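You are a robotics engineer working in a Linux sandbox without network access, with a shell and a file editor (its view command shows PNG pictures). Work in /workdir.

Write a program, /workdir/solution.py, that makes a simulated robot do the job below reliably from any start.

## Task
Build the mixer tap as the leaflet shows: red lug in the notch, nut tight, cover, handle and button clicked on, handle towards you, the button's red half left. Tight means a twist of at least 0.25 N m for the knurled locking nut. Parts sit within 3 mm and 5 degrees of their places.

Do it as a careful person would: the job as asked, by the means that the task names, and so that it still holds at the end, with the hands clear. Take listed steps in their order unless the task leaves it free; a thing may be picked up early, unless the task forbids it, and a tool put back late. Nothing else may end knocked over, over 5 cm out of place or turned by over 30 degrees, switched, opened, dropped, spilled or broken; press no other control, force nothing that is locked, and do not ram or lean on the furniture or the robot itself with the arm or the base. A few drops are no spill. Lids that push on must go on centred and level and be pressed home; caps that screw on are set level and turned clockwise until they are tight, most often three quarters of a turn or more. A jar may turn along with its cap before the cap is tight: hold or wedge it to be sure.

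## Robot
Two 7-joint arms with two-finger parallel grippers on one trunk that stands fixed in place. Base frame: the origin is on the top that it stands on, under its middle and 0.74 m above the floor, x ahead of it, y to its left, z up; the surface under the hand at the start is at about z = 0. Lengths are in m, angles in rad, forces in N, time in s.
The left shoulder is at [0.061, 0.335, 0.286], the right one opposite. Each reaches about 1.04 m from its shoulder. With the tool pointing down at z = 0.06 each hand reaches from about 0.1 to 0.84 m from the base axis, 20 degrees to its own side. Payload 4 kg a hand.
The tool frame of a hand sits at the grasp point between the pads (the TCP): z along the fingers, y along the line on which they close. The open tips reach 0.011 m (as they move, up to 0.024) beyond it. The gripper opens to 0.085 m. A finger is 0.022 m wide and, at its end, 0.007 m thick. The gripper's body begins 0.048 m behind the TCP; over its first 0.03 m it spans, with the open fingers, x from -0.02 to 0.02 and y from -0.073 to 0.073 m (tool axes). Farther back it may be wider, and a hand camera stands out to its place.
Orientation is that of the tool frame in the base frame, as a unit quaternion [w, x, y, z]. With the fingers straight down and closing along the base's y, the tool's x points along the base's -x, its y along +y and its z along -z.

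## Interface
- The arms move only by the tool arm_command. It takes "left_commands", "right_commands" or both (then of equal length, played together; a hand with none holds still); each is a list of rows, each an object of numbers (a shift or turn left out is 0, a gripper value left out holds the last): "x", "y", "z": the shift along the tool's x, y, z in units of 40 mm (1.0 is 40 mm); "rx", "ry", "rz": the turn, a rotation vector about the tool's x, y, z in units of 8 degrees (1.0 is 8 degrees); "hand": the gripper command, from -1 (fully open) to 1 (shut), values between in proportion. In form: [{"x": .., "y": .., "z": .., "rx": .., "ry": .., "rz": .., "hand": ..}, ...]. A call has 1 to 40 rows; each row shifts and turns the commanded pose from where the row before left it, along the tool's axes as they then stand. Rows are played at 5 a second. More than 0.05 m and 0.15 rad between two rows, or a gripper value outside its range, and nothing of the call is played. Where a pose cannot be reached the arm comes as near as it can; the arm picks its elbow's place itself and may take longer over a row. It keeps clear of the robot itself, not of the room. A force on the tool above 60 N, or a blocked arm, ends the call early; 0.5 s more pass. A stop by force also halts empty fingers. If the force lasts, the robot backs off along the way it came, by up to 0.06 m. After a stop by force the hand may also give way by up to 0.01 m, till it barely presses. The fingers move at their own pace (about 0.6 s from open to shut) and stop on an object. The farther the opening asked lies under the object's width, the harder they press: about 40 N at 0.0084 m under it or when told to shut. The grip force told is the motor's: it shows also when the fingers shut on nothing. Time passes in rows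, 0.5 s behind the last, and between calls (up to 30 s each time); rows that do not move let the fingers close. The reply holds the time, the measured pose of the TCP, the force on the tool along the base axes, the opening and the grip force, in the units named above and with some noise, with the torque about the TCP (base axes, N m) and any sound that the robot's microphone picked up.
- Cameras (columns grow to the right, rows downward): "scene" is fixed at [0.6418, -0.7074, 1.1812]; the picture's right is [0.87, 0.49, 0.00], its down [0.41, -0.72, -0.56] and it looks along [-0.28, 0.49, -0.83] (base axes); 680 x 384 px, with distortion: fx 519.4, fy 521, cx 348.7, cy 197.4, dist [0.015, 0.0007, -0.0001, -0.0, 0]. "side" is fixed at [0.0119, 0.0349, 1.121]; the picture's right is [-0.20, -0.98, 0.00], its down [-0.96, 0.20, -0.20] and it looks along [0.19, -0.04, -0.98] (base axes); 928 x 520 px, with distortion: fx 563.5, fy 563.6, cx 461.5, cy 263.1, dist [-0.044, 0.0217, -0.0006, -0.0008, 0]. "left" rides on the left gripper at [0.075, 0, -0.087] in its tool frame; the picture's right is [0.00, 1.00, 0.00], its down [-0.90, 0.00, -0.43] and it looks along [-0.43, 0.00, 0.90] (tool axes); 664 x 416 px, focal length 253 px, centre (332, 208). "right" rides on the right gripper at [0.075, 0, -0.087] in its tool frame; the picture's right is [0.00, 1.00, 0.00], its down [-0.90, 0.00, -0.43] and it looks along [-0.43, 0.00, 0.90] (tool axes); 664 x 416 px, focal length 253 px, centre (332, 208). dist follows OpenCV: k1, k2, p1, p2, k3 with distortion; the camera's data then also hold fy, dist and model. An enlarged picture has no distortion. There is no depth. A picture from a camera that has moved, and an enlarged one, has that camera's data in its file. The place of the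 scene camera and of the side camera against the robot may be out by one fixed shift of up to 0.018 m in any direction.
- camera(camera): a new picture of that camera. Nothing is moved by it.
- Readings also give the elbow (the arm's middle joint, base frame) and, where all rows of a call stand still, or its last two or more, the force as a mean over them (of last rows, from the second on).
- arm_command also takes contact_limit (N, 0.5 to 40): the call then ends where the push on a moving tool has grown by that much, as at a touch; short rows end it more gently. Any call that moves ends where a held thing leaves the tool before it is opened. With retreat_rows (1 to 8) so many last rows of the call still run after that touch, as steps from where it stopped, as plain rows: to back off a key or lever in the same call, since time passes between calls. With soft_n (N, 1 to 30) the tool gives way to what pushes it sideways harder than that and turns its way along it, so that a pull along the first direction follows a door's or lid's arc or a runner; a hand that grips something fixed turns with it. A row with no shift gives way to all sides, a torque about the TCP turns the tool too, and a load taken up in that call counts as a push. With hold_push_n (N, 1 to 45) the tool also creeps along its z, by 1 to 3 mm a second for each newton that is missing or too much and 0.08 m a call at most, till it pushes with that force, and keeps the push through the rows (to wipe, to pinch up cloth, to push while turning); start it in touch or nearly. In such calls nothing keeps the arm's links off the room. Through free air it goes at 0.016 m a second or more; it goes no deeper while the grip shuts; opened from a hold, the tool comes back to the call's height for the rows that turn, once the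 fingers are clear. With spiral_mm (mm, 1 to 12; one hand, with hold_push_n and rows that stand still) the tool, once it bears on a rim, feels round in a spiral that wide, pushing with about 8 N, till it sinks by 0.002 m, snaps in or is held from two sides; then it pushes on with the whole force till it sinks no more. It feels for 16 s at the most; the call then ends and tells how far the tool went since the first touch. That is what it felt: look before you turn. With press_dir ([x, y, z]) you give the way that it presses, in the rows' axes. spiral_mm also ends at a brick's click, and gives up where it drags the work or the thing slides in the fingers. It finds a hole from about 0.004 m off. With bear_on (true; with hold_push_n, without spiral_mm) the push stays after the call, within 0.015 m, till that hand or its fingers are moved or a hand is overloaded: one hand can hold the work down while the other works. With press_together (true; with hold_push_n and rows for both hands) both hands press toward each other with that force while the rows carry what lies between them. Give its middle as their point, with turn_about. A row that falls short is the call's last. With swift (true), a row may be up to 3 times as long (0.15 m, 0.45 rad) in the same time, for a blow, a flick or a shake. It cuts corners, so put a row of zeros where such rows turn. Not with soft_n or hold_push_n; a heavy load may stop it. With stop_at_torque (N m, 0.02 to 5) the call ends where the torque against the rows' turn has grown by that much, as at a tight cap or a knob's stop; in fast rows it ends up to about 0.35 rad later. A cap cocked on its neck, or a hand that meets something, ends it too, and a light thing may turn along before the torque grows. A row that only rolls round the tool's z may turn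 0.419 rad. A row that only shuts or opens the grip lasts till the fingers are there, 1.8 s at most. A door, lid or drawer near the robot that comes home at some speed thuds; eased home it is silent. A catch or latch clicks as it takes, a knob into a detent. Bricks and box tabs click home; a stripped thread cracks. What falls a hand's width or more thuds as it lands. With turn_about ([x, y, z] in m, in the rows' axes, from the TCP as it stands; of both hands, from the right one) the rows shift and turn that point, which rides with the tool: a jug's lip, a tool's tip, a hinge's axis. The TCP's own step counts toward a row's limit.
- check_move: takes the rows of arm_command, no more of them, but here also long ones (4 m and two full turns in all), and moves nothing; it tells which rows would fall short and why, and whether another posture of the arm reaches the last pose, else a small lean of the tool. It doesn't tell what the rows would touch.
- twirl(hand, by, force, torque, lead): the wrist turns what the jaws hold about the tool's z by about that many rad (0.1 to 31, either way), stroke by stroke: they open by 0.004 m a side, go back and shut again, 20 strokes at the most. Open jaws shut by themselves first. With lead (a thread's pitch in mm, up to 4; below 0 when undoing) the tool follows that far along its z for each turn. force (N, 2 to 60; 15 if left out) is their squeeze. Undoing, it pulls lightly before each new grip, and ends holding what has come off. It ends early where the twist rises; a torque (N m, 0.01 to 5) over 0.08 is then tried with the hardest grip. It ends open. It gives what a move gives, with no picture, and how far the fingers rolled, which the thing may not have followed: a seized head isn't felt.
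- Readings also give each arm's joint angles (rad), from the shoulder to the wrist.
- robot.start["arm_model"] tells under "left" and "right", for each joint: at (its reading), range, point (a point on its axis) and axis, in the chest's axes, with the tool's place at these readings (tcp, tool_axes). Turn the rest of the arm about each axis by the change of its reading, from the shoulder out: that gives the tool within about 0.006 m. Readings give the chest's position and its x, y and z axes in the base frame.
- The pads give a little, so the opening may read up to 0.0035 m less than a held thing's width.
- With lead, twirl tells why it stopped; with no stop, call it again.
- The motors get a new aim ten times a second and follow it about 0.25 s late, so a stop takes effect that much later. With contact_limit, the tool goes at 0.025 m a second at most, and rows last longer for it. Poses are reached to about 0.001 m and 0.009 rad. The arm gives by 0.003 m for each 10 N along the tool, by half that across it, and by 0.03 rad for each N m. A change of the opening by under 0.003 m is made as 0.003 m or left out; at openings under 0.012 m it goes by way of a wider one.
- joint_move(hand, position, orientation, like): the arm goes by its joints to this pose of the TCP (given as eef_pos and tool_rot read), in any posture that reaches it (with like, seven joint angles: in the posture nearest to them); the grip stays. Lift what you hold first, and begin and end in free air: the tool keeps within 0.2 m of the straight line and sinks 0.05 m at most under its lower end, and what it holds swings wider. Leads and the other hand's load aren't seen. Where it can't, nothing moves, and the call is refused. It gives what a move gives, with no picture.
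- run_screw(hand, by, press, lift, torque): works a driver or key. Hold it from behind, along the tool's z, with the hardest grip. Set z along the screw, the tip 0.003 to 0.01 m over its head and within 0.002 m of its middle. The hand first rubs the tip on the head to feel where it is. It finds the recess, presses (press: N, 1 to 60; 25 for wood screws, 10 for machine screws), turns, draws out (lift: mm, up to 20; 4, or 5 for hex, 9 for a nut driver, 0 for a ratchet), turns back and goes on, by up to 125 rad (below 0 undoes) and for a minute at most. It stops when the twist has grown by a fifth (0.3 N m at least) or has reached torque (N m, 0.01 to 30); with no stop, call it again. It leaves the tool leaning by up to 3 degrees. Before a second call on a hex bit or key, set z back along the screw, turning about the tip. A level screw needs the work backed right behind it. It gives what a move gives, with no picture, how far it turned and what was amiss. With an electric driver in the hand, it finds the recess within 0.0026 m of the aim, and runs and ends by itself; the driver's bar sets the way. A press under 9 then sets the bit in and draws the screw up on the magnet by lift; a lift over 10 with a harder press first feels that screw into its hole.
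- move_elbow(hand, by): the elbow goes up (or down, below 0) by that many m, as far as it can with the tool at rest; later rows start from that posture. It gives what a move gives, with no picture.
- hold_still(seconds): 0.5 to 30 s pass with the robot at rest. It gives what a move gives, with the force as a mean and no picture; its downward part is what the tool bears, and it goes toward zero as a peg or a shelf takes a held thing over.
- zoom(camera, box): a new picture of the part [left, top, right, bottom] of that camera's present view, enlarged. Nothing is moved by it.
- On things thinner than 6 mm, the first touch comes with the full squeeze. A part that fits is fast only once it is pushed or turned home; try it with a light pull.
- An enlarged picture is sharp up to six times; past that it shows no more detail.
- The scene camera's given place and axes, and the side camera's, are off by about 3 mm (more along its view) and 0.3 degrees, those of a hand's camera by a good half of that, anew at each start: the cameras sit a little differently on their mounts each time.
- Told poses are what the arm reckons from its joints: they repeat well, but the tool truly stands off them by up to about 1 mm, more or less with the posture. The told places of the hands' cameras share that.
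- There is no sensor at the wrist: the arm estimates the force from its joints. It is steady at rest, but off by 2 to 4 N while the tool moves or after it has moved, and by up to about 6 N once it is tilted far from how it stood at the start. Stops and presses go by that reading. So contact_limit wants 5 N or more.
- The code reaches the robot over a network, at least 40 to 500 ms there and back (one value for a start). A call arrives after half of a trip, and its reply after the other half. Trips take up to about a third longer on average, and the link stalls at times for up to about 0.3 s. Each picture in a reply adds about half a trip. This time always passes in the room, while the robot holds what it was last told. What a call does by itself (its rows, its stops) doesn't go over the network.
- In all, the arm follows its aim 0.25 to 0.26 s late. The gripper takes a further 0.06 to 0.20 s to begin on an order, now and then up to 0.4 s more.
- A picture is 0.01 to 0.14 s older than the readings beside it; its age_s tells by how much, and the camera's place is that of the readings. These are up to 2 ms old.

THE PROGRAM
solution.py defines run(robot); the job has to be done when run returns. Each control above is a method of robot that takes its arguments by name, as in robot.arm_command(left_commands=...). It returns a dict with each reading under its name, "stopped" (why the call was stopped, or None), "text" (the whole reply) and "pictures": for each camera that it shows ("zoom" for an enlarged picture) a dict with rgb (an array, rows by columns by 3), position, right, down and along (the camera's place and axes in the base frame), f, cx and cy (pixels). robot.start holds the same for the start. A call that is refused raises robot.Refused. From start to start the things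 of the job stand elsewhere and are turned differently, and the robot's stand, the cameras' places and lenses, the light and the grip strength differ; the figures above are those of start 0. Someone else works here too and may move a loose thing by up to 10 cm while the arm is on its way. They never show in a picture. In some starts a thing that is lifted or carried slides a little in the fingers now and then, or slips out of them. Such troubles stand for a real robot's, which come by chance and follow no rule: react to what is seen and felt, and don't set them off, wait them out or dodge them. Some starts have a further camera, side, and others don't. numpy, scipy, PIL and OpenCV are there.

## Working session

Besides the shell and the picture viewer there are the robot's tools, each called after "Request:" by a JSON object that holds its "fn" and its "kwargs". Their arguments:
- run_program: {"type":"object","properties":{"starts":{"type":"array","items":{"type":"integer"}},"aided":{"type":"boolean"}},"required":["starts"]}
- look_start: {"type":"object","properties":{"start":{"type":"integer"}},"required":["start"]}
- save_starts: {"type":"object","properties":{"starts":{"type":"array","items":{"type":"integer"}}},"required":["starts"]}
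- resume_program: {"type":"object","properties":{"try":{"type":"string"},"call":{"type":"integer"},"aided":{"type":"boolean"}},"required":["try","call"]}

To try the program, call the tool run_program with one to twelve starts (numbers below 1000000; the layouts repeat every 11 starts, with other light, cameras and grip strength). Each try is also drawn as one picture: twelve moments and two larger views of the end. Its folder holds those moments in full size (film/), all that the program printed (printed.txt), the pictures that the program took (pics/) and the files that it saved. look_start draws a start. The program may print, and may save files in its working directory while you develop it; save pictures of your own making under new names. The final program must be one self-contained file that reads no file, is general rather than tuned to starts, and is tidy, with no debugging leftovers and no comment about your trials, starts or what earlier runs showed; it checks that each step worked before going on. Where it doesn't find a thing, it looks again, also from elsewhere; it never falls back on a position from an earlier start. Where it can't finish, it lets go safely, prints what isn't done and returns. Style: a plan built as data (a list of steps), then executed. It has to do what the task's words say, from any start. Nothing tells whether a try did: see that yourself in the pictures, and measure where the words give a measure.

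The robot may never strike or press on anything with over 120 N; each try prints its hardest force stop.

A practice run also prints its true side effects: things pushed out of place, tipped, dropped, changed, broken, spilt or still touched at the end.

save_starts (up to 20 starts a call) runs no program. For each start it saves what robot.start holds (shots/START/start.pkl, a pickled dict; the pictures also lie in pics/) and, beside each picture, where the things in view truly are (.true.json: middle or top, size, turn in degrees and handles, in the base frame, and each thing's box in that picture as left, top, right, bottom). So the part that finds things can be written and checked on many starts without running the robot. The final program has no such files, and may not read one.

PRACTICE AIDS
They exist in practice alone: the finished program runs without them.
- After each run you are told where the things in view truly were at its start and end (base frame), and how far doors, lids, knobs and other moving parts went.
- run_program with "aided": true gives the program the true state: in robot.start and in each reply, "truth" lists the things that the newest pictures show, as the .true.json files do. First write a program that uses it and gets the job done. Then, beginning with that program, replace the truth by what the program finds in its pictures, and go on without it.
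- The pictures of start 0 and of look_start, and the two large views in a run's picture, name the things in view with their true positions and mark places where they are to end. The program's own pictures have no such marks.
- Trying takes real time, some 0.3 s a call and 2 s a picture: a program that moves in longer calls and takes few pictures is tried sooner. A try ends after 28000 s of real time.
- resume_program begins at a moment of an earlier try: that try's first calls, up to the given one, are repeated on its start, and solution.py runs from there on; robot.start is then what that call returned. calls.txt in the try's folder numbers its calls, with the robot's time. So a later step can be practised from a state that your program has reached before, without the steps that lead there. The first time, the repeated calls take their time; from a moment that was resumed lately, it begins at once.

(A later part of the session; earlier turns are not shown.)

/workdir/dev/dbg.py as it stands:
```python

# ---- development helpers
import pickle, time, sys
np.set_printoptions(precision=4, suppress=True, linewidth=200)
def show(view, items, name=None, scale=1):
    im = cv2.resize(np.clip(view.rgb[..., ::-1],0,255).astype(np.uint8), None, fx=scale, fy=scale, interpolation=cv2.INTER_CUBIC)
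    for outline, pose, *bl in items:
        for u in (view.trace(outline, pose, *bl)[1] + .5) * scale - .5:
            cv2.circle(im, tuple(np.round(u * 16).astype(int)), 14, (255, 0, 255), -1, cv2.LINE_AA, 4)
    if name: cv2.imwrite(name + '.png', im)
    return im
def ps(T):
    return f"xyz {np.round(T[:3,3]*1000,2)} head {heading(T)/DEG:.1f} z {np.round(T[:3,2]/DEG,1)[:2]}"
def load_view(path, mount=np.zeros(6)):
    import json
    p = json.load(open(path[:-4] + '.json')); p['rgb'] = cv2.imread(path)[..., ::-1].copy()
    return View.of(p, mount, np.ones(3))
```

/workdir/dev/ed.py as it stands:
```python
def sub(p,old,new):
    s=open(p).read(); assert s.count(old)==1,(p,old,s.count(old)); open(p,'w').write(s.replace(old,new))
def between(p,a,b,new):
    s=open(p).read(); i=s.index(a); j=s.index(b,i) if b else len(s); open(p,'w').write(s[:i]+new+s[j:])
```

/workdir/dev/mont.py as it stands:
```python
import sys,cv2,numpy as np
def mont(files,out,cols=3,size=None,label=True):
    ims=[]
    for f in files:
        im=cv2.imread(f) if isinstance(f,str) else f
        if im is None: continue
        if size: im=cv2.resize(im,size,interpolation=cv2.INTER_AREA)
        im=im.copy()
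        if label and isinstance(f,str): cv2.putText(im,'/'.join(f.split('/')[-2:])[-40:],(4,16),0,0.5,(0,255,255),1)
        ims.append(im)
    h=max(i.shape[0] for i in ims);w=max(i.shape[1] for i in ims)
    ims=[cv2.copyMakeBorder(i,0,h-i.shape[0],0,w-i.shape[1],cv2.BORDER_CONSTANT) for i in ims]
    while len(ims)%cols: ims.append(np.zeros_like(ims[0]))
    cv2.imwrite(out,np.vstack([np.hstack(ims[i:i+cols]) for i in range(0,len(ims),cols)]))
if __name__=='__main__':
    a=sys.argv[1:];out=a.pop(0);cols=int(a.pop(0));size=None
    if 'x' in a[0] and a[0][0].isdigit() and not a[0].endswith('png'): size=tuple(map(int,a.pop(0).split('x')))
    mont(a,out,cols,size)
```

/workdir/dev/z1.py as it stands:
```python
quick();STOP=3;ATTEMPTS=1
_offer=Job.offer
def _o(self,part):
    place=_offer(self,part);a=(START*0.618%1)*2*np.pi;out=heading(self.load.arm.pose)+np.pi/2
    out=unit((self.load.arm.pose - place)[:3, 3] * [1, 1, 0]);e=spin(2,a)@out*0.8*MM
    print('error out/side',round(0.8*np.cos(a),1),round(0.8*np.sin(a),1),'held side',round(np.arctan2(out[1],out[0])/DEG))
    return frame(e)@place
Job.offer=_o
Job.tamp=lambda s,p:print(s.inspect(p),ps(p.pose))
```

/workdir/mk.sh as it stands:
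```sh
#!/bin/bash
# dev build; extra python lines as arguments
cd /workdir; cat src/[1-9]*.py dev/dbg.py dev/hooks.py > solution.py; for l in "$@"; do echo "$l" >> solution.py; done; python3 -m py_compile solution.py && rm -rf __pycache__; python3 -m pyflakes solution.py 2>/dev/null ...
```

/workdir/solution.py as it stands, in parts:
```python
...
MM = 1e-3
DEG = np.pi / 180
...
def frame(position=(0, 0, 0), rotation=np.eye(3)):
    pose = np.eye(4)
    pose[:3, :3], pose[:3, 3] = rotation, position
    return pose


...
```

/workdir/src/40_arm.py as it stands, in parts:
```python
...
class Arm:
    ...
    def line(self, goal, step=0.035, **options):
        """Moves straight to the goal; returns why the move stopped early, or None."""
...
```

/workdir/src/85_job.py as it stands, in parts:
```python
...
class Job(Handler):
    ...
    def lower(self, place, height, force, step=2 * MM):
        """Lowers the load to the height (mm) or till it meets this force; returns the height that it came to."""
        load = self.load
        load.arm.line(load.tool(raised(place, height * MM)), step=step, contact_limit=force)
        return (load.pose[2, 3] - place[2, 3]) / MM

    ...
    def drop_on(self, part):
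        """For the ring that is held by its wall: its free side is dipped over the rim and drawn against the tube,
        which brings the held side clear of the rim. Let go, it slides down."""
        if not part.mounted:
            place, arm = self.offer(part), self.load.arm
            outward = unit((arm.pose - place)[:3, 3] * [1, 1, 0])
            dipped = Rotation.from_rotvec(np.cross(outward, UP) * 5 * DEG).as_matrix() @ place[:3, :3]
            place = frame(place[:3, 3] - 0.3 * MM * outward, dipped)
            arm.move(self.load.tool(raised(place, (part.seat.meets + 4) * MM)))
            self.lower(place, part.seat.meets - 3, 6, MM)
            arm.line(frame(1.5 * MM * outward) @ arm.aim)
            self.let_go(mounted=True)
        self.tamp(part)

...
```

Request:
{"fn": "run_program", "kwargs": {"starts": [40,41,42,43,44,45,46,47,48,49], "aided": true}}

```text
start 40: the program ran to its end; ended at 90 s after 58 calls; force stops 0; side effects: none; picture: runs/034_start40/film.png
truly, at the start (base frame, m): base gasket middle [0.404, 0.308, 0.016], turned -118.0 degrees; plinth ring middle [0.132, 0.243, 0.007], turned 76.0 degrees; slide ring middle [0.364, 0.232, 0.016], turned -118.0 degrees; swivel spout middle [-0.072, 0.119, 0.025], turned -33.0 degrees; slide ring middle [0.324, 0.156, 0.016], turned -118.0 degrees; valve cartridge middle [0.446, 0.14, 0.036], turned 169.0 degrees; knurled locking nut middle [0.329, 0.354, 0.008], turned -90.0 degrees; dome cover middle [0.071, -0.191, 0.012], turned -142.0 degrees; tap handle middle [0.238, -0.029, 0.017], turned 165.0 degrees; hot and cold button middle [0.098, -0.09, 0.006], turned 118.0 degrees; mixer tap leaflet middle [0.424, -0.089, 0.133], turned -136.0 degrees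; ring rest middle [0.364, 0.232, 0.007], turned -118.0 degrees
truly, at the end (base frame, m): base gasket middle [0.179, 0.103, 0.112], turned -167.0 degrees; plinth ring middle [0.132, 0.243, 0.007], turned 76.0 degrees; slide ring middle [0.363, 0.232, 0.016], turned -118.0 degrees; swivel spout middle [-0.072, 0.119, 0.025], turned -33.0 degrees; slide ring middle [0.324, 0.156, 0.016], turned -118.0 degrees; valve cartridge middle [0.446, 0.14, 0.036], turned 169.0 degrees; knurled locking nut middle [0.329, 0.354, 0.008], turned -90.0 degrees; dome cover middle [0.071, -0.191, 0.012], turned -142.0 degrees; tap handle middle [0.238, -0.029, 0.017], turned 165.0 degrees; hot and cold button middle [0.098, -0.09, 0.006], turned 118.0 degrees; ring rest middle [0.363, 0.232, 0.007], turned -118.0 degrees; mixer tap leaflet middle [0.424, -0.089, 0.133], turned -136.0 degrees; prop block middle [-0.069, -0.105, 0.017], turned -135.0 degrees
error out/side -0.1 -0.8 held side -59
(np.float64(79.72391345097964), np.float64(-0.0)) xyz [178.46 104.08 109.4 ] head 134.3 z [-18.3  16.6]
The tap is built.

start 41: the program ran to its end; ended at 80 s after 58 calls; force stops 0; side effects: none; picture: runs/034_start41/film.png
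truly, at the start (base frame, m): base gasket middle [0.214, 0.234, 0.016], turned -91.0 degrees; plinth ring middle [0.412, 0.079, 0.007], turned 0.0 degrees; slide ring middle [0.213, 0.148, 0.016], turned -91.0 degrees; swivel spout middle [0.082, -0.157, 0.025], turned -178.0 degrees; slide ring middle [0.212, 0.062, 0.016], turned -91.0 degrees; valve cartridge middle [0.294, 0.062, 0.036], turned 72.0 degrees; knurled locking nut middle [0.147, -0.017, 0.008], turned 103.0 degrees; dome cover middle [0.278, -0.322, 0.012], turned -118.0 degrees; tap handle middle [0.344, -0.195, 0.017], turned -155.0 degrees; hot and cold button middle [0.417, -0.357, 0.006], turned -107.0 degrees; mixer tap leaflet middle [0.588, -0.048, 0.133], turned -82.0 degrees; ring rest middle [0.213, 0.148, 0.007], turned -91.0 degrees; tap carton middle [0.63, 0.37, 0.035], turned -86.0 degrees
truly, at the end (base frame, m): base gasket middle [0.255, -0.1, 0.112], turned -75.0 degrees; plinth ring middle [0.412, 0.079, 0.007], turned 0.0 degrees; slide ring middle [0.213, 0.148, 0.016], turned -91.0 degrees; swivel spout middle [0.082, -0.157, 0.025], turned -178.0 degrees; slide ring middle [0.212, 0.062, 0.016], turned -91.0 degrees; valve cartridge middle [0.294, 0.062, 0.036], turned 72.0 degrees; knurled locking nut middle [0.147, -0.017, 0.008], turned 103.0 degrees; dome cover middle [0.278, -0.322, 0.012], turned -118.0 degrees; tap handle middle [0.344, -0.195, 0.017], turned -155.0 degrees; hot and cold button middle [0.417, -0.357, 0.006], turned -107.0 degrees; ring rest middle [0.213, 0.148, 0.007], turned -91.0 degrees; mixer tap leaflet middle [0.588, -0.048, 0.133], turned -82.0 degrees; prop block middle [0.225, -0.423, 0.017], turned -90.0 degrees; tap carton middle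 [0.63, 0.37, 0.035], turned -86.0 degrees
error out/side -0.4 0.7 held side 46
(np.float64(79.84114147665656), np.float64(-0.0)) xyz [255.75 -99.22 110.11] head 179.9 z [-15.3   0.2]
The tap is built.

start 42: the program ran to its end; ended at 94 s after 57 calls; force stops 0; side effects: none; picture: runs/034_start42/film.png
truly, at the start (base frame, m): base gasket middle [0.17, 0.272, 0.016], turned -77.0 degrees; plinth ring middle [0.115, -0.091, 0.007], turned -124.0 degrees; slide ring middle [0.189, 0.188, 0.016], turned -77.0 degrees; swivel spout middle [0.222, -0.285, 0.025], turned 15.0 degrees; slide ring middle [0.208, 0.104, 0.016], turned -77.0 degrees; valve cartridge middle [0.107, 0.022, 0.036], turned -150.0 degrees; knurled locking nut middle [0.317, 0.183, 0.008], turned 71.0 degrees; dome cover middle [0.411, -0.333, 0.012], turned -119.0 degrees; tap handle middle [0.312, -0.291, 0.017], turned 2.0 degrees; hot and cold button middle [0.367, -0.241, 0.006], turned -15.0 degrees; mixer tap leaflet middle [0.503, -0.03, 0.133], turned -87.0 degrees; tap carton middle [0.63, 0.37, 0.035], turned -86.0 degrees
truly, at the end (base frame, m): base gasket middle [0.254, -0.1, 0.032], turned -29.0 degrees; plinth ring middle [0.115, -0.091, 0.007], turned -124.0 degrees; slide ring middle [0.19, 0.188, 0.016], turned -77.0 degrees; swivel spout middle [0.222, -0.285, 0.025], turned 15.0 degrees; slide ring middle [0.21, 0.104, 0.016], turned -77.0 degrees; valve cartridge middle [0.107, 0.022, 0.036], turned -150.0 degrees; knurled locking nut middle [0.317, 0.183, 0.008], turned 71.0 degrees; dome cover middle [0.411, -0.333, 0.012], turned -119.0 degrees; tap handle middle [0.312, -0.291, 0.017], turned 2.0 degrees; hot and cold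 button middle [0.367, -0.241, 0.006], turned -15.0 degrees; mixer tap leaflet middle [0.503, -0.03, 0.133], turned -87.0 degrees; ring rest middle [0.19, 0.188, 0.007], turned -77.0 degrees; prop block middle [0.225, -0.423, 0.017], turned -90.0 degrees
error out/side 0.8 -0.2 held side 31
(np.float64(-0.5261376414241563), np.float64(-0.0)) xyz [ 254.79 -100.74   29.72] head 179.6 z [ 0.2 -0.1]
The tap is built.

start 43: the program ran to its end; ended at 75 s after 55 calls; force stops 0; side effects: none; picture: runs/034_start43/film.png
truly, at the start (base frame, m): base gasket middle [0.255, 0.562, 0.016], turned -59.0 degrees; plinth ring middle [0.407, 0.288, 0.007], turned 74.0 degrees; slide ring middle [0.3, 0.489, 0.016], turned -59.0 degrees; swivel spout middle [0.195, 0.16, 0.036], turned 25.0 degrees; slide ring middle [0.345, 0.416, 0.016], turned -59.0 degrees; valve cartridge middle [0.074, 0.448, 0.036], turned -72.0 degrees; knurled locking nut middle [0.051, 0.224, 0.008], turned 114.0 degrees; dome cover middle [0.289, 0.01, 0.012], turned 171.0 degrees; tap handle middle [0.391, 0.168, 0.017], turned 129.0 degrees; hot and cold button middle [0.419, 0.073, 0.006], turned -150.0 degrees; mixer tap leaflet middle [0.566, 0.233, 0.133], turned -91.0 degrees; prop block middle [0.225, -0.123, 0.017], turned -90.0 degrees; ring rest middle [0.3, 0.489, 0.007], turned -59.0 degrees
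truly, at the end (base frame, m): base gasket middle [0.253, 0.2, 0.113], turned -130.0 degrees; plinth ring middle [0.407, 0.288, 0.007], turned 74.0 degrees; slide ring middle [0.3, 0.488, 0.016], turned -58.0 degrees; swivel spout middle [0.195, 0.16, 0.036], turned 25.0 degrees; slide ring middle [0.345, 0.415, 0.016], turned -58.0 degrees; valve cartridge middle [0.074, 0.448, 0.036], turned -72.0 degrees; knurled locking nut middle [0.051, 0.224, 0.008], turned 114.0 degrees; dome cover middle [0.289, 0.01, 0.012], turned 171.0 degrees; tap handle middle [0.391, 0.168, 0.017], turned 129.0 degrees; hot and cold button middle [0.419, 0.073, 0.006], turned -150.0 degrees; mixer tap leaflet middle [0.566, 0.233, 0.133], turned -91.0 degrees; ring rest middle [0.3, 0.488, 0.007], turned -58.0 degrees; prop block middle [0.225, -0.123, 0.017], turned -90.0 degrees
error out/side -0.7 -0.4 held side -28
(np.float64(78.52699642773236), np.float64(0.0)) xyz [252.98 198.31 108.66] head -178.0 z [-27.2   7. ]
The tap is built.

start 44: the program ran to its end; ended at 101 s after 56 calls; force stops 0; side effects: none; picture: runs/034_start44/film.png
truly, at the start (base frame, m): base gasket middle [0.3, 0.277, 0.016], turned -103.0 degrees; plinth ring middle [0.454, 0.182, 0.007], turned -124.0 degrees; slide ring middle [0.281, 0.193, 0.016], turned -103.0 degrees; swivel spout middle [0.135, -0.094, 0.025], turned 175.0 degrees; slide ring middle [0.262, 0.109, 0.016], turned -103.0 degrees; valve cartridge middle [0.385, -0.094, 0.036], turned 128.0 degrees; knurled locking nut middle [0.179, 0.221, 0.008], turned -7.0 degrees; dome cover middle [0.334, -0.371, 0.012], turned 140.0 degrees; tap handle middle [0.205, -0.274, 0.017], turned 72.0 degrees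; hot and cold button middle [0.342, -0.294, 0.006], turned -140.0 degrees; tap carton middle [0.63, 0.37, 0.035], turned -86.0 degrees; mixer tap leaflet middle [0.596, -0.152, 0.133], turned -97.0 degrees; ring rest middle [0.281, 0.193, 0.007], turned -103.0 degrees
truly, at the end (base frame, m): base gasket middle [0.255, -0.1, 0.032], turned -2.0 degrees; plinth ring middle [0.454, 0.182, 0.007], turned -124.0 degrees; slide ring middle [0.28, 0.193, 0.016], turned -102.0 degrees; swivel spout middle [0.135, -0.094, 0.025], turned 175.0 degrees; slide ring middle [0.262, 0.109, 0.016], turned -102.0 degrees; valve cartridge middle [0.385, -0.094, 0.036], turned 128.0 degrees; knurled locking nut middle [0.179, 0.221, 0.008], turned -7.0 degrees; dome cover middle [0.334, -0.371, 0.012], turned 140.0 degrees; tap handle middle [0.205, -0.274, 0.017], turned 72.0 degrees; hot and cold button middle [0.342, -0.294, 0.006], turned -140.0 degrees; ring rest middle [0.28, 0.193, 0.007], turned -102.0 degrees; mixer tap leaflet middle [0.596, -0.152, 0.133], turned -97.0 degrees; prop block middle [0.225, -0.423, 0.017], turned -90.0 degrees
error out/side 0.3 0.7 held side 45
(np.float64(-0.48583346335619515), np.float64(0.0)) xyz [ 254.3  -100.08   29.44] head -180.0 z [ 0.1 -0. ]
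The tap is built.

start 45: the program ran to its end; ended at 131 s after 87 calls; force stops 0; side effects: none; picture: runs/034_start45/film.png
truly, at the start (base frame, m): base gasket middle [0.168, 0.331, 0.016], turned -85.0 degrees; plinth ring middle [0.076, 0.201, 0.007], turned -134.0 degrees; slide ring middle [0.175, 0.245, 0.016], turned -85.0 degrees; swivel spout middle [0.372, -0.063, 0.025], turned -178.0 degrees; slide ring middle [0.183, 0.16, 0.016], turned -85.0 degrees; valve cartridge middle [0.252, 0.268, 0.036], turned -156.0 degrees; knurled locking nut middle [0.305, 0.115, 0.008], turned -144.0 degrees; dome cover middle [0.295, -0.397, 0.012], turned -138.0 degrees; tap handle middle [0.18, -0.289, 0.017], turned 110.0 degrees; hot and cold button middle [0.416, -0.338, 0.006], turned -84.0 degrees; mixer tap leaflet middle [0.543, -0.056, 0.133], turned -98.0 degrees; tap carton middle [0.58, 0.42, 0.035], turned -86.0 degrees; ring rest middle [0.175, 0.245, 0.007], turned -85.0 degrees
truly, at the end (base frame, m): base gasket middle [0.206, -0.05, 0.032], turned -16.0 degrees; plinth ring middle [0.076, 0.201, 0.007], turned -134.0 degrees; slide ring middle [0.177, 0.246, 0.016], turned -83.0 degrees; swivel spout middle [0.372, -0.063, 0.025], turned -178.0 degrees; slide ring middle [0.187, 0.161, 0.016], turned -83.0 degrees; valve cartridge middle [0.252, 0.268, 0.036], turned -156.0 degrees; knurled locking nut middle [0.305, 0.115, 0.008], turned -144.0 degrees; dome cover middle [0.295, -0.397, 0.012], turned -138.0 degrees; tap handle middle [0.18, -0.289, 0.017], turned 110.0 degrees; hot and cold button middle [0.416, -0.338, 0.006], turned -84.0 degrees; mixer tap leaflet middle [0.543, -0.056, 0.133],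 turned -98.0 degrees; ring rest middle [0.177, 0.246, 0.007], turned -83.0 degrees; prop block middle [0.175, -0.373, 0.017], turned -90.0 degrees
error out/side 0.3 -0.7 held side 30
(np.float64(-0.3493842796491904), np.float64(-0.0)) xyz [205.04 -50.49  29.64] head 179.9 z [ 0.1 -0.2]
The tap is built.

start 46: the program ran to its end; ended at 97 s after 57 calls; force stops 0; side effects: none; picture: runs/034_start46/film.png
truly, at the start (base frame, m): base gasket middle [0.238, 0.341, 0.016], turned -94.0 degrees; plinth ring middle [0.321, 0.293, 0.007], turned -143.0 degrees; slide ring middle [0.231, 0.255, 0.016], turned -94.0 degrees; swivel spout middle [0.105, -0.189, 0.025], turned -103.0 degrees; slide ring middle [0.225, 0.17, 0.016], turned -94.0 degrees; valve cartridge middle [0.136, -0.012, 0.036], turned -70.0 degrees; knurled locking nut middle [0.013, 0.151, 0.008], turned -5.0 degrees; dome cover middle [0.329, -0.289, 0.012], turned 167.0 degrees; tap handle middle [0.337, -0.177, 0.017], turned 97.0 degrees; hot and cold button middle [0.4, -0.307, 0.006], turned 163.0 degrees; mixer tap leaflet middle [0.518, 0.094, 0.133], turned -85.0 degrees; tap carton middle [0.63, 0.47, 0.035], turned -86.0 degrees; ring rest middle [0.231, 0.255, 0.007], turned -94.0 degrees
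truly, at the end (base frame, m): base gasket middle [0.255, 0.0, 0.112], turned -167.0 degrees; plinth ring middle [0.321, 0.293, 0.007], turned -143.0 degrees; slide ring middle [0.231, 0.255, 0.016], turned -94.0 degrees; swivel spout middle [0.105, -0.189, 0.025], turned -103.0 degrees; slide ring middle [0.224, 0.17, 0.016], turned -94.0 degrees; valve cartridge middle [0.136, -0.012, 0.036], turned -70.0 degrees; knurled locking nut middle [0.013, 0.151, 0.008], turned -5.0 degrees; dome cover middle [0.329, -0.289, 0.012], turned 167.0 degrees; tap handle middle [0.337, -0.177, 0.017], turned 97.0 degrees; hot and cold button middle [0.4, -0.307, 0.006], turned 163.0 degrees; mixer tap leaflet middle [0.518, 0.094, 0.133], turned -85.0 degrees; ring rest middle [0.231, 0.255, 0.007], turned -94.0 degrees; prop block middle [0.225, -0.323, 0.017], turned -90.0 degrees
error out/side -0.7 0.3 held side -72
(np.float64(79.54915860742562), np.float64(-0.0)) xyz [254.58   1.05 109.82] head 179.2 z [ 7.1 13.8]
The tap is built.

start 47: the program ran to its end; ended at 82 s after 56 calls; force stops 0; side effects: none; picture: runs/034_start47/film.png
truly, at the start (base frame, m): base gasket middle [0.139, 0.23, 0.016], turned -74.0 degrees; plinth ring middle [0.397, 0.176, 0.007], turned -11.0 degrees; slide ring middle [0.163, 0.148, 0.016], turned -74.0 degrees; swivel spout middle [0.17, -0.101, 0.036], turned 37.0 degrees; slide ring middle [0.187, 0.065, 0.016], turned -74.0 degrees; valve cartridge middle [0.366, -0.124, 0.036], turned 90.0 degrees; knurled locking nut middle [0.433, 0.277, 0.008], turned 148.0 degrees; dome cover middle [0.415, -0.37, 0.012], turned -163.0 degrees; tap handle middle [0.293, -0.286, 0.017], turned -90.0 degrees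; hot and cold button middle [0.393, -0.281, 0.006], turned 3.0 degrees; tap carton middle [0.63, 0.37, 0.035], turned -86.0 degrees; mixer tap leaflet middle [0.572, -0.181, 0.133], turned -91.0 degrees; ring rest middle [0.163, 0.148, 0.007], turned -74.0 degrees
truly, at the end (base frame, m): base gasket middle [0.255, -0.1, 0.032], turned -4.0 degrees; plinth ring middle [0.397, 0.176, 0.007], turned -11.0 degrees; slide ring middle [0.163, 0.148, 0.016], turned -74.0 degrees; swivel spout middle [0.17, -0.101, 0.036], turned 37.0 degrees; slide ring middle [0.187, 0.066, 0.016], turned -74.0 degrees; valve cartridge middle [0.366, -0.124, 0.036], turned 90.0 degrees; knurled locking nut middle [0.433, 0.277, 0.008], turned 148.0 degrees; dome cover middle [0.415, -0.37, 0.012], turned -163.0 degrees; tap handle middle [0.293, -0.286, 0.017], turned -90.0 degrees; hot and cold button middle [0.393, -0.281, 0.006], turned 3.0 degrees; ring rest middle [0.163, 0.148, 0.007], turned -74.0 degrees; mixer tap leaflet middle [0.572, -0.181, 0.133], turned -91.0 degrees; prop block middle [0.225, -0.423, 0.017], turned -90.0 degrees; tap carton middle [0.63, 0.37, 0.035], turned -86.0 degrees
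error out/side 0.8 0.2 held side 31
(np.float64(-0.6149228296331716), np.float64(0.0)) xyz [ 255.89 -100.84   29.31] head -179.5 z [ 0.  -0.1]
The tap is built.

start 48: the program ran to its end; ended at 83 s after 58 calls; force stops 0; side effects: none; picture: runs/034_start48/film.png
truly, at the start (base frame, m): base gasket middle [0.201, 0.278, 0.016], turned -93.0 degrees; plinth ring middle [-0.029, 0.094, 0.007], turned -91.0 degrees; slide ring middle [0.195, 0.192, 0.016], turned -93.0 degrees; swivel spout middle [0.263, -0.058, 0.037], turned -156.0 degrees; slide ring middle [0.19, 0.106, 0.016], turned -93.0 degrees; valve cartridge middle [0.248, 0.391, 0.036], turned 154.0 degrees; knurled locking nut middle [0.403, 0.224, 0.008], turned 101.0 degrees; dome cover middle [0.354, -0.421, 0.012], turned 2.0 degrees; tap handle middle [0.21, -0.241, 0.017], turned 87.0 degrees; hot and cold button middle [0.285, -0.325, 0.006], turned -10.0 degrees; tap carton middle [0.58, 0.42, 0.035], turned -86.0 degrees; mixer tap leaflet middle [0.51, -0.047, 0.133], turned -86.0 degrees; ring rest middle [0.195, 0.192, 0.007], turned -93.0 degrees
truly, at the end (base frame, m): base gasket middle [0.205, -0.05, 0.032], turned -15.0 degrees; plinth ring middle [-0.029, 0.094, 0.007], turned -91.0 degrees; slide ring middle [0.197, 0.192, 0.016], turned -93.0 degrees; swivel spout middle [0.263, -0.058, 0.037], turned -156.0 degrees; slide ring middle [0.193, 0.106, 0.016], turned -92.0 degrees; valve cartridge middle [0.248, 0.391, 0.036], turned 154.0 degrees; knurled locking nut middle [0.403, 0.224, 0.008], turned 101.0 degrees; dome cover middle [0.354, -0.421, 0.012], turned 2.0 degrees; tap handle middle [0.21, -0.241, 0.017], turned 87.0 degrees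; hot and cold button middle [0.285, -0.325, 0.006], turned -10.0 degrees; ring rest middle [0.197, 0.192, 0.007], turned -93.0 degrees; mixer tap leaflet middle [0.51, -0.047, 0.133], turned -86.0 degrees; prop block middle [0.175, -0.373, 0.017], turned -90.0 degrees
error out/side -0.4 -0.7 held side 76
(np.float64(-0.19872439686198853), np.float64(-0.0)) xyz [205.18 -50.88  29.91] head 179.6 z [ 0.2 -0. ]
The tap is built.

start 49: the program ran to its end; ended at 83 s after 56 calls; force stops 0; side effects: none; picture: runs/034_start49/film.png
truly, at the start (base frame, m): base gasket middle [0.225, 0.331, 0.016], turned -90.0 degrees; plinth ring middle [0.122, 0.163, 0.007], turned -150.0 degrees; slide ring middle [0.225, 0.245, 0.016], turned -90.0 degrees; swivel spout middle [0.088, -0.219, 0.025], turned -104.0 degrees; slide ring middle [0.225, 0.159, 0.016], turned -90.0 degrees; valve cartridge middle [0.473, 0.393, 0.036], turned 137.0 degrees; knurled locking nut middle [0.322, 0.16, 0.008], turned -77.0 degrees; dome cover middle [0.316, -0.38, 0.012], turned -51.0 degrees; tap handle middle [0.37, -0.1, 0.017], turned -78.0 degrees; hot and cold button middle [0.351, -0.183, 0.006], turned -51.0 degrees; mixer tap leaflet middle [0.564, 0.075, 0.133], turned -86.0 degrees; tap carton middle [0.63, 0.47, 0.035], turned -86.0 degrees; ring rest middle [0.225, 0.245, 0.007], turned -90.0 degrees
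truly, at the end (base frame, m): base gasket middle [0.255, 0.0, 0.032], turned -171.0 degrees; plinth ring middle [0.122, 0.163, 0.007], turned -150.0 degrees; slide ring middle [0.226, 0.244, 0.016], turned -90.0 degrees; swivel spout middle [0.088, -0.219, 0.025], turned -104.0 degrees; slide ring middle [0.226, 0.158, 0.016], turned -90.0 degrees; valve cartridge middle [0.473, 0.393, 0.036], turned 137.0 degrees; knurled locking nut middle [0.322, 0.16, 0.008], turned -77.0 degrees; dome cover middle [0.316, -0.38, 0.012], turned -51.0 degrees; tap handle middle [0.37, -0.1, 0.017], turned -78.0 degrees; hot and cold button middle [0.351, -0.183, 0.006], turned -51.0 degrees; ring rest middle [0.226, 0.244, 0.007], turned -90.0 degrees; mixer tap leaflet middle [0.564, 0.075, 0.133], turned -86.0 degrees; prop block middle [0.225, -0.323, 0.017], turned -90.0 degrees
error out/side -0.2 0.8 held side -60
(np.float64(-0.21245088844790844), np.float64(0.0)) xyz [255.57  -0.67  29.97] head -179.5 z [-0.1 -0.2]
The tap is built.
```

```bash
cd /workdir; for s in 40 41 43 46 42 44 48 49; do echo "# $s $(grep error runs/034_start$s/log.txt)"; grep -h "lower to 115" -B2 -A2 runs/034_start$s/log.txt | cut -c1-120; done; python3 dev/mont.py my/m.png 2 runs/034_start4[0136]/f*seated*.jpg
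```

```text
# 40 !! error out/side -0.1 -0.8 held side -59
   #52 t82 l arm_c1  p[189.6  84.7 148.7] F[ 3.2 -0.2  0.1] w8.7 
   #53 t84 l arm_c7 {'contact_limit': 6} p[189.8  84.8 142.7] F[1.3 1.5 2. ] w8.7 
  lower to 115.0 -> 115.9
   #54 t85 l arm_c1  p[190.1  83.9 142.6] F[1.9 4.5 4.9] w8.7 
   #55 t86 l arm_c1 [0.6] p[190.2  83.8 142.8] F[0.  1.7 3.5] w16.7 
# 41 !! error out/side -0.4 0.7 held side 46
   #52 t73 r arm_c1  p[268.5 -84.4 149.8] F[-0.9 -0.1 -1.8] w8.8 
   #53 t75 r arm_c8 {'contact_limit': 6} p[268.8 -83.8 143.5] F[-0.8 -0.3  0.9] w8.8 
  lower to 115.0 -> 116.2
   #54 t76 r arm_c1  p[268.8 -83.7 143.5] F[-1.3 -1.6  1.6] w8.8 
   #55 t77 r arm_c1 [0.6] p[268.7 -83.9 143.5] F[-0.2  0.4 -1.9] w16.8 
# 43 !! error out/side -0.7 -0.4 held side -28
   #49 t67 l arm_c1  p[272.2 188.8 149.2] F[ 0.3 -1.7  1.4] w8.7 
   #50 t70 l arm_c7 {'contact_limit': 6} p[272.1 188.5 142.9] F[ 1.4 -1.3  2.9] w8.7 stopped in row 7 (left hand): TOUCH
  lower to 115.0 -> 116.1
   #51 t70 l arm_c1  p[273.6 188.2 142.9] F[ 1.  -1.1  2.8] w8.7 
   #52 t72 l arm_c1 [0.6] p[273.6 188.2 142.9] F[ 1.  -1.3  2.6] w17.7 
# 46 !! error out/side -0.7 0.3 held side -72
   #51 t89 r arm_c1  p[261.1 -19.  148.9] F[-0.9 -0.1  0.2] w9.1 
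   #52 t91 r arm_c8 {'contact_limit': 6} p[261.3 -18.4 142.9] F[-0.9 -0.3  2.4] w9.1 stopped in row 8 (right hand): TOUC
  lower to 115.0 -> 116.6
   #53 t92 r arm_c1  p[261.3 -19.5 142.8] F[-1.4  1.6  1.3] w9.1 
   #54 t94 r arm_c1 [0.6] p[261.7 -19.8 142.9] F[-1.   0.7  0.8] w17.3 
# 42 !! error out/side 0.8 -0.2 held side 31
   #51 t86 r arm_c1  p[273.6 -88.7 147.7] F[-2.   0.8 -0.4] w8.9 
   #52 t88 r arm_c8 {'contact_limit': 6} p[273.3 -90.2 142.9] F[-1.8  0.   1.2] w8.9 stopped in row 8 (right hand): TOUC
  lower to 115.0 -> 117.0
   #53 t90 r arm_c1  p[274.4 -89.4 142.8] F[-4.1 -0.4  1.1] w8.9 
   #54 t91 r arm_c1 [0.6] p[275.4 -88.8 143.2] F[-1.2 -0.2  1. ] w16.8 
# 44 !! error out/side 0.3 0.7 held side 45
   #50 t93 r arm_c1  p[269.8 -84.1 148.6] F[ 0.6 -0.4 -0.7] w9.2 
   #51 t96 r arm_c8 {'contact_limit': 6} p[269.5 -84.6 142.9] F[-1.  -0.3  1.1] w9.2 stopped in row 8 (right hand): TOUC
  lower to 115.0 -> 116.6
   #52 t96 r arm_c1  p[269.9 -83.4 143. ] F[-0.7 -1.1 -0.7] w9.2 
   #53 t98 r arm_c1 [0.6] p[270.4 -82.9 143.1] F[-2.4 -0.7 -0.4] w16.7 
# 48 !! error out/side -0.4 -0.7 held side 76
   #52 t76 r arm_c1  p[211.9 -29.8 148.3] F[-0.3 -2.1 -0.2] w8.8 
   #53 t78 r arm_c8 {'contact_limit': 6} p[211.2 -30.4 143. ] F[-0.7  0.   1.8] w8.8 
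  lower to 115.0 -> 116.6
   #54 t78 r arm_c1  p[211.3 -30.3 142.9] F[-2.5 -3.4  5. ] w8.8 
   #55 t80 r arm_c1 [0.6] p[211.4 -30.3 142.9] F[-0.6 -0.9 -1.3] w16.8 
# 49 !! error out/side -0.2 0.8 held side -60
   #50 t76 r arm_c1  p[266.  -17.7 146.4] F[-2.2  1.   0.7] w8.8 
   #51 t78 r arm_c7 {'contact_limit': 6} p[266.3 -18.4 142.4] F[-1.5  0.5  1.4] w8.8 stopped in row 7 (right hand): TOUC
  lower to 115.0 -> 117.7
   #52 t79 r arm_c1  p[266.6 -18.8 142.5] F[-2.1  1.1  0.1] w8.8 
   #53 t80 r arm_c1 [0.6] p[267.  -20.  142.5] F[-0.7  1.6  0.6] w16.8 
```

View /workdir/my/m.png

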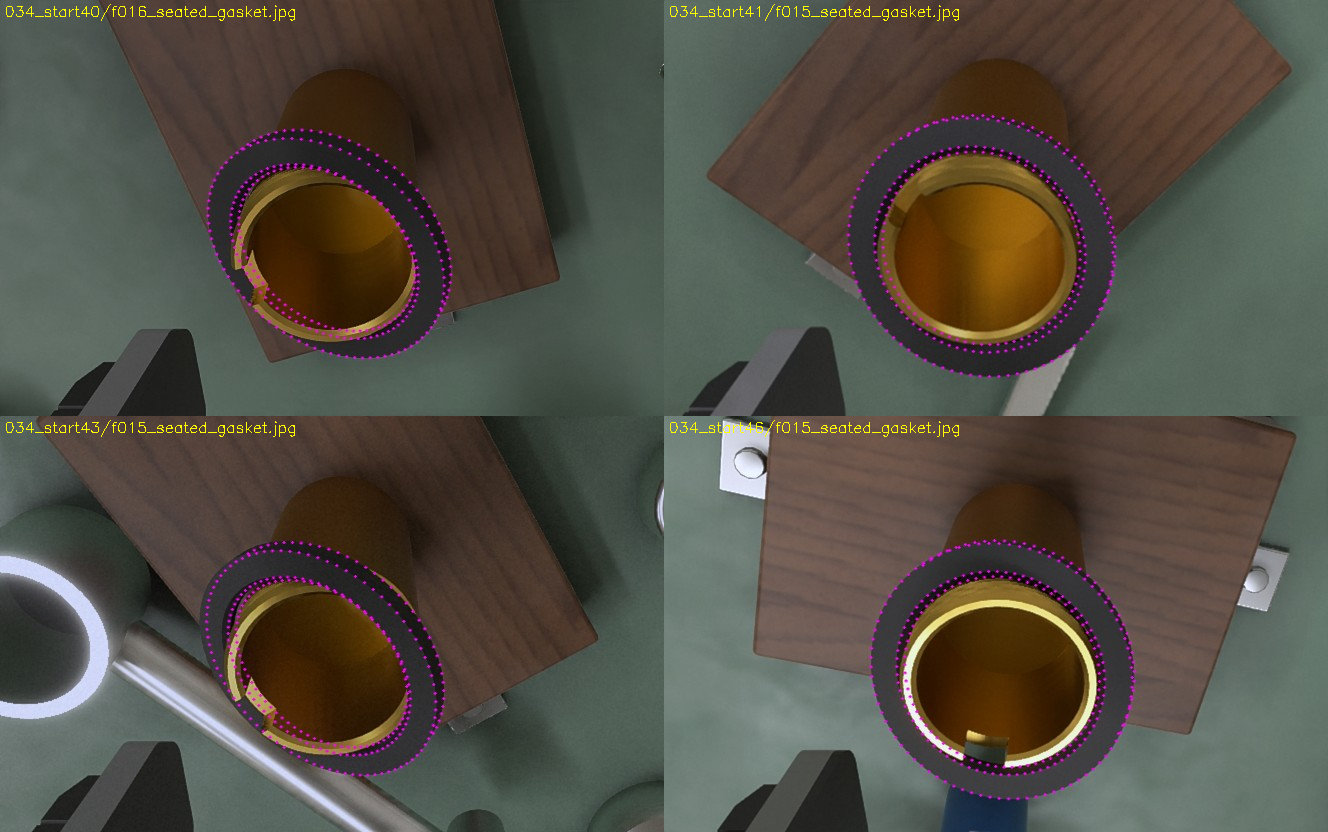

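```bash
cd /workdir; python3 - <<'E'
exec(open('dev/ed.py').read())
p='src/85_job.py'
sub(p,"* 5 * DEG).as_matrix()","* 7 * DEG).as_matrix()")
sub(p,"self.lower(place, part.seat.meets - 3, 6, MM)","self.lower(place, part.seat.meets - 4, 6, MM)")
sub(p,"arm.line(frame(1.5 * MM * outward) @ arm.aim)","arm.line(frame(4 * MM * outward) @ arm.aim, step=0.5 * MM, contact_limit=6)")
E
./mk.sh "$(cat dev/z1.py)"
```

```text
(no output)
```

Request:
{"fn": "run_program", "kwargs": {"starts": [40,41,42,43,46,47], "aided": true}}

```text
start 40: the program ran to its end; ended at 92 s after 58 calls; force stops 0; side effects: none; picture: runs/035_start40/film.png
truly, at the start (base frame, m): base gasket middle [0.404, 0.308, 0.016], turned -118.0 degrees; plinth ring middle [0.132, 0.243, 0.007], turned 76.0 degrees; slide ring middle [0.364, 0.232, 0.016], turned -118.0 degrees; swivel spout middle [-0.072, 0.119, 0.025], turned -33.0 degrees; slide ring middle [0.324, 0.156, 0.016], turned -118.0 degrees; valve cartridge middle [0.446, 0.14, 0.036], turned 169.0 degrees; knurled locking nut middle [0.329, 0.354, 0.008], turned -90.0 degrees; dome cover middle [0.071, -0.191, 0.012], turned -142.0 degrees; tap handle middle [0.238, -0.029, 0.017], turned 165.0 degrees; hot and cold button middle [0.098, -0.09, 0.006], turned 118.0 degrees; mixer tap leaflet middle [0.424, -0.089, 0.133], turned -136.0 degrees; ring rest middle [0.364, 0.232, 0.007], turned -118.0 degrees
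truly, at the end (base frame, m): base gasket middle [0.18, 0.103, 0.111], turned -165.0 degrees; plinth ring middle [0.132, 0.243, 0.007], turned 76.0 degrees; slide ring middle [0.363, 0.232, 0.016], turned -117.0 degrees; swivel spout middle [-0.072, 0.119, 0.025], turned -33.0 degrees; slide ring middle [0.324, 0.156, 0.016], turned -117.0 degrees; valve cartridge middle [0.446, 0.14, 0.036], turned 169.0 degrees; knurled locking nut middle [0.329, 0.354, 0.008], turned -90.0 degrees; dome cover middle [0.071, -0.191, 0.012], turned -142.0 degrees; tap handle middle [0.238, -0.029, 0.017], turned 165.0 degrees; hot and cold button middle [0.098, -0.09, 0.006], turned 118.0 degrees; ring rest middle [0.363, 0.232, 0.007], turned -117.0 degrees; mixer tap leaflet middle [0.424, -0.089, 0.133], turned -136.0 degrees; prop block middle [-0.069, -0.105, 0.017], turned -135.0 degrees
error out/side -0.1 -0.8 held side -60
(np.float64(78.71389667047173), np.float64(0.0)) xyz [179.09 103.51 108.39] head 136.0 z [-12.6  17. ]
The tap is built.

start 41: the program ran to its end; ended at 81 s after 57 calls; force stops 0; side effects: none; picture: runs/035_start41/film.png
truly, at the start (base frame, m): base gasket middle [0.214, 0.234, 0.016], turned -91.0 degrees; plinth ring middle [0.412, 0.079, 0.007], turned 0.0 degrees; slide ring middle [0.213, 0.148, 0.016], turned -91.0 degrees; swivel spout middle [0.082, -0.157, 0.025], turned -178.0 degrees; slide ring middle [0.212, 0.062, 0.016], turned -91.0 degrees; valve cartridge middle [0.294, 0.062, 0.036], turned 72.0 degrees; knurled locking nut middle [0.147, -0.017, 0.008], turned 103.0 degrees; dome cover middle [0.278, -0.322, 0.012], turned -118.0 degrees; tap handle middle [0.344, -0.195, 0.017], turned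 -155.0 degrees; hot and cold button middle [0.417, -0.357, 0.006], turned -107.0 degrees; mixer tap leaflet middle [0.588, -0.048, 0.133], turned -82.0 degrees; ring rest middle [0.213, 0.148, 0.007], turned -91.0 degrees; tap carton middle [0.63, 0.37, 0.035], turned -86.0 degrees
truly, at the end (base frame, m): base gasket middle [0.255, -0.1, 0.032], turned -69.0 degrees; plinth ring middle [0.412, 0.079, 0.007], turned 0.0 degrees; slide ring middle [0.214, 0.148, 0.016], turned -91.0 degrees; swivel spout middle [0.082, -0.157, 0.025], turned -178.0 degrees; slide ring middle [0.212, 0.062, 0.016], turned -91.0 degrees; valve cartridge middle [0.294, 0.062, 0.036], turned 72.0 degrees; knurled locking nut middle [0.147, -0.017, 0.008], turned 103.0 degrees; dome cover middle [0.278, -0.322, 0.012], turned -118.0 degrees; tap handle middle [0.344, -0.195, 0.017], turned -155.0 degrees; hot and cold button middle [0.417, -0.357, 0.006], turned -107.0 degrees; ring rest middle [0.214, 0.148, 0.007], turned -91.0 degrees; mixer tap leaflet middle [0.588, -0.048, 0.133], turned -82.0 degrees; prop block middle [0.225, -0.423, 0.017], turned -90.0 degrees; tap carton middle [0.63, 0.37, 0.035], turned -86.0 degrees
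error out/side -0.4 0.7 held side 47
(np.float64(-0.974848809142996), np.float64(0.0)) xyz [255.27 -98.8   29.28] head -179.8 z [ 0.2 -0.1]
The tap is built.

start 42: the program ran to its end; ended at 95 s after 56 calls; force stops 0; side effects: none; picture: runs/035_start42/film.png
truly, at the start (base frame, m): base gasket middle [0.17, 0.272, 0.016], turned -77.0 degrees; plinth ring middle [0.115, -0.091, 0.007], turned -124.0 degrees; slide ring middle [0.189, 0.188, 0.016], turned -77.0 degrees; swivel spout middle [0.222, -0.285, 0.025], turned 15.0 degrees; slide ring middle [0.208, 0.104, 0.016], turned -77.0 degrees; valve cartridge middle [0.107, 0.022, 0.036], turned -150.0 degrees; knurled locking nut middle [0.317, 0.183, 0.008], turned 71.0 degrees; dome cover middle [0.411, -0.333, 0.012], turned -119.0 degrees; tap handle middle [0.312, -0.291, 0.017], turned 2.0 degrees; hot and cold button middle [0.367, -0.241, 0.006], turned -15.0 degrees; mixer tap leaflet middle [0.503, -0.03, 0.133], turned -87.0 degrees; tap carton middle [0.63, 0.37, 0.035], turned -86.0 degrees
truly, at the end (base frame, m): base gasket middle [0.255, -0.1, 0.056], turned -29.0 degrees; plinth ring middle [0.115, -0.091, 0.007], turned -124.0 degrees; slide ring middle [0.191, 0.188, 0.016], turned -77.0 degrees; swivel spout middle [0.222, -0.285, 0.025], turned 15.0 degrees; slide ring middle [0.21, 0.104, 0.016], turned -77.0 degrees; valve cartridge middle [0.107, 0.022, 0.036], turned -150.0 degrees; knurled locking nut middle [0.317, 0.183, 0.008], turned 71.0 degrees; dome cover middle [0.411, -0.333, 0.012], turned -119.0 degrees; tap handle middle [0.312, -0.291, 0.017], turned 2.0 degrees; hot and cold button middle [0.367, -0.241, 0.006], turned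 -15.0 degrees; mixer tap leaflet middle [0.503, -0.03, 0.133], turned -87.0 degrees; ring rest middle [0.191, 0.188, 0.007], turned -77.0 degrees; prop block middle [0.225, -0.423, 0.017], turned -90.0 degrees
error out/side 0.8 -0.2 held side 31
(np.float64(23.10065521795748), np.float64(0.0)) xyz [ 254.63 -100.19   53.36] head -179.8 z [12.9 -4.3]
The tap is built.

start 43: the program ran to its end; ended at 61 s after 44 calls; force stops 0; side effects: none; picture: runs/035_start43/film.png
truly, at the start (base frame, m): base gasket middle [0.255, 0.562, 0.016], turned -59.0 degrees; plinth ring middle [0.407, 0.288, 0.007], turned 74.0 degrees; slide ring middle [0.3, 0.489, 0.016], turned -59.0 degrees; swivel spout middle [0.195, 0.16, 0.036], turned 25.0 degrees; slide ring middle [0.345, 0.416, 0.016], turned -59.0 degrees; valve cartridge middle [0.074, 0.448, 0.036], turned -72.0 degrees; knurled locking nut middle [0.051, 0.224, 0.008], turned 114.0 degrees; dome cover middle [0.289, 0.01, 0.012], turned 171.0 degrees; tap handle middle [0.391, 0.168, 0.017], turned 129.0 degrees; hot and cold button middle [0.419, 0.073, 0.006], turned -150.0 degrees; mixer tap leaflet middle [0.566, 0.233, 0.133], turned -91.0 degrees; prop block middle [0.225, -0.123, 0.017], turned -90.0 degrees; ring rest middle [0.3, 0.489, 0.007], turned -59.0 degrees
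truly, at the end (base frame, m): base gasket middle [0.203, 0.359, 0.024], turned -116.0 degrees; plinth ring middle [0.407, 0.288, 0.007], turned 74.0 degrees; slide ring middle [0.296, 0.487, 0.016], turned -60.0 degrees; swivel spout middle [0.195, 0.16, 0.036], turned 25.0 degrees; slide ring middle [0.318, 0.399, 0.013], turned -64.0 degrees; valve cartridge middle [0.074, 0.448, 0.036], turned -72.0 degrees; knurled locking nut middle [0.051, 0.224, 0.008], turned 114.0 degrees; dome cover middle [0.289, 0.01, 0.012], turned 171.0 degrees; tap handle middle [0.391, 0.168, 0.017], turned 129.0 degrees; hot and cold button middle [0.419, 0.073, 0.006], turned -150.0 degrees; ring rest middle [0.296, 0.487, 0.007], turned -60.0 degrees; mixer tap leaflet middle [0.566, 0.233, 0.133], turned -91.0 degrees; prop block middle [0.225, -0.123, 0.017], turned -90.0 degrees
gasket on the body: the part slipped out of the fingers
Not done: gasket on the body; plinth ring on the gasket; lower slide ring on; room made for the spout; spout on; upper slide ring on; cartridge in, its red lug in the notch; nut tight; spout towards the robot; dome cover clicked on; handle clicked on, towards the robot; button clicked on, red half left

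start 46: the program ran to its end; ended at 101 s after 58 calls; force stops 0; side effects: none; picture: runs/035_start46/film.png
truly, at the start (base frame, m): base gasket middle [0.238, 0.341, 0.016], turned -94.0 degrees; plinth ring middle [0.321, 0.293, 0.007], turned -143.0 degrees; slide ring middle [0.231, 0.255, 0.016], turned -94.0 degrees; swivel spout middle [0.105, -0.189, 0.025], turned -103.0 degrees; slide ring middle [0.225, 0.17, 0.016], turned -94.0 degrees; valve cartridge middle [0.136, -0.012, 0.036], turned -70.0 degrees; knurled locking nut middle [0.013, 0.151, 0.008], turned -5.0 degrees; dome cover middle [0.329, -0.289, 0.012], turned 167.0 degrees; tap handle middle [0.337, -0.177, 0.017], turned 97.0 degrees; hot and cold button middle [0.4, -0.307, 0.006], turned 163.0 degrees; mixer tap leaflet middle [0.518, 0.094, 0.133], turned -85.0 degrees; tap carton middle [0.63, 0.47, 0.035], turned -86.0 degrees; ring rest middle [0.231, 0.255, 0.007], turned -94.0 degrees
truly, at the end (base frame, m): base gasket middle [0.255, -0.001, 0.032], turned -165.0 degrees; plinth ring middle [0.321, 0.293, 0.007], turned -143.0 degrees; slide ring middle [0.23, 0.257, 0.016], turned -95.0 degrees; swivel spout middle [0.105, -0.189, 0.025], turned -103.0 degrees; slide ring middle [0.222, 0.171, 0.016], turned -95.0 degrees; valve cartridge middle [0.136, -0.012, 0.036], turned -70.0 degrees; knurled locking nut middle [0.013, 0.151, 0.008], turned -5.0 degrees; dome cover middle [0.329, -0.289, 0.012], turned 167.0 degrees; tap handle middle [0.337, -0.177, 0.017], turned 97.0 degrees; hot and cold button middle [0.4, -0.307, 0.006], turned 163.0 degrees; mixer tap leaflet middle [0.518, 0.094, 0.133], turned -85.0 degrees; ring rest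 middle [0.23, 0.257, 0.007], turned -95.0 degrees; prop block middle [0.225, -0.323, 0.017], turned -90.0 degrees
error out/side -0.7 0.3 held side -73
(np.float64(-0.39972322284206535), np.float64(-0.0)) xyz [254.59   0.74  29.89] head 179.8 z [-0.2 -0.2]
The tap is built.

start 47: the program ran to its end; ended at 84 s after 57 calls; force stops 0; side effects: none; picture: runs/035_start47/film.png
truly, at the start (base frame, m): base gasket middle [0.139, 0.23, 0.016], turned -74.0 degrees; plinth ring middle [0.397, 0.176, 0.007], turned -11.0 degrees; slide ring middle [0.163, 0.148, 0.016], turned -74.0 degrees; swivel spout middle [0.17, -0.101, 0.036], turned 37.0 degrees; slide ring middle [0.187, 0.065, 0.016], turned -74.0 degrees; valve cartridge middle [0.366, -0.124, 0.036], turned 90.0 degrees; knurled locking nut middle [0.433, 0.277, 0.008], turned 148.0 degrees; dome cover middle [0.415, -0.37, 0.012], turned -163.0 degrees; tap handle middle [0.293, -0.286, 0.017], turned -90.0 degrees; hot and cold button middle [0.393, -0.281, 0.006], turned 3.0 degrees; tap carton middle [0.63, 0.37, 0.035], turned -86.0 degrees; mixer tap leaflet middle [0.572, -0.181, 0.133], turned -91.0 degrees; ring rest middle [0.163, 0.148, 0.007], turned -74.0 degrees
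truly, at the end (base frame, m): base gasket middle [0.256, -0.1, 0.032], turned -14.0 degrees; plinth ring middle [0.397, 0.176, 0.007], turned -11.0 degrees; slide ring middle [0.162, 0.148, 0.016], turned -74.0 degrees; swivel spout middle [0.17, -0.101, 0.036], turned 37.0 degrees; slide ring middle [0.186, 0.066, 0.016], turned -74.0 degrees; valve cartridge middle [0.366, -0.124, 0.036], turned 90.0 degrees; knurled locking nut middle [0.433, 0.277, 0.008], turned 148.0 degrees; dome cover middle [0.415, -0.37, 0.012], turned -163.0 degrees; tap handle middle [0.293, -0.286, 0.017], turned -90.0 degrees; hot and cold button middle [0.393, -0.281, 0.006], turned 3.0 degrees; ring rest middle [0.162, 0.148, 0.007], turned -74.0 degrees; mixer tap leaflet middle [0.572, -0.181, 0.133], turned -91.0 degrees; prop block middle [0.225, -0.423, 0.017], turned -90.0 degrees; tap carton middle [0.63, 0.37, 0.035], turned -86.0 degrees
error out/side 0.8 0.2 held side 30
(np.float64(-0.20541920306503883), np.float64(0.0)) xyz [ 256.13 -101.05   29.69] head -179.7 z [ 0.1 -0.1]
The tap is built.
```

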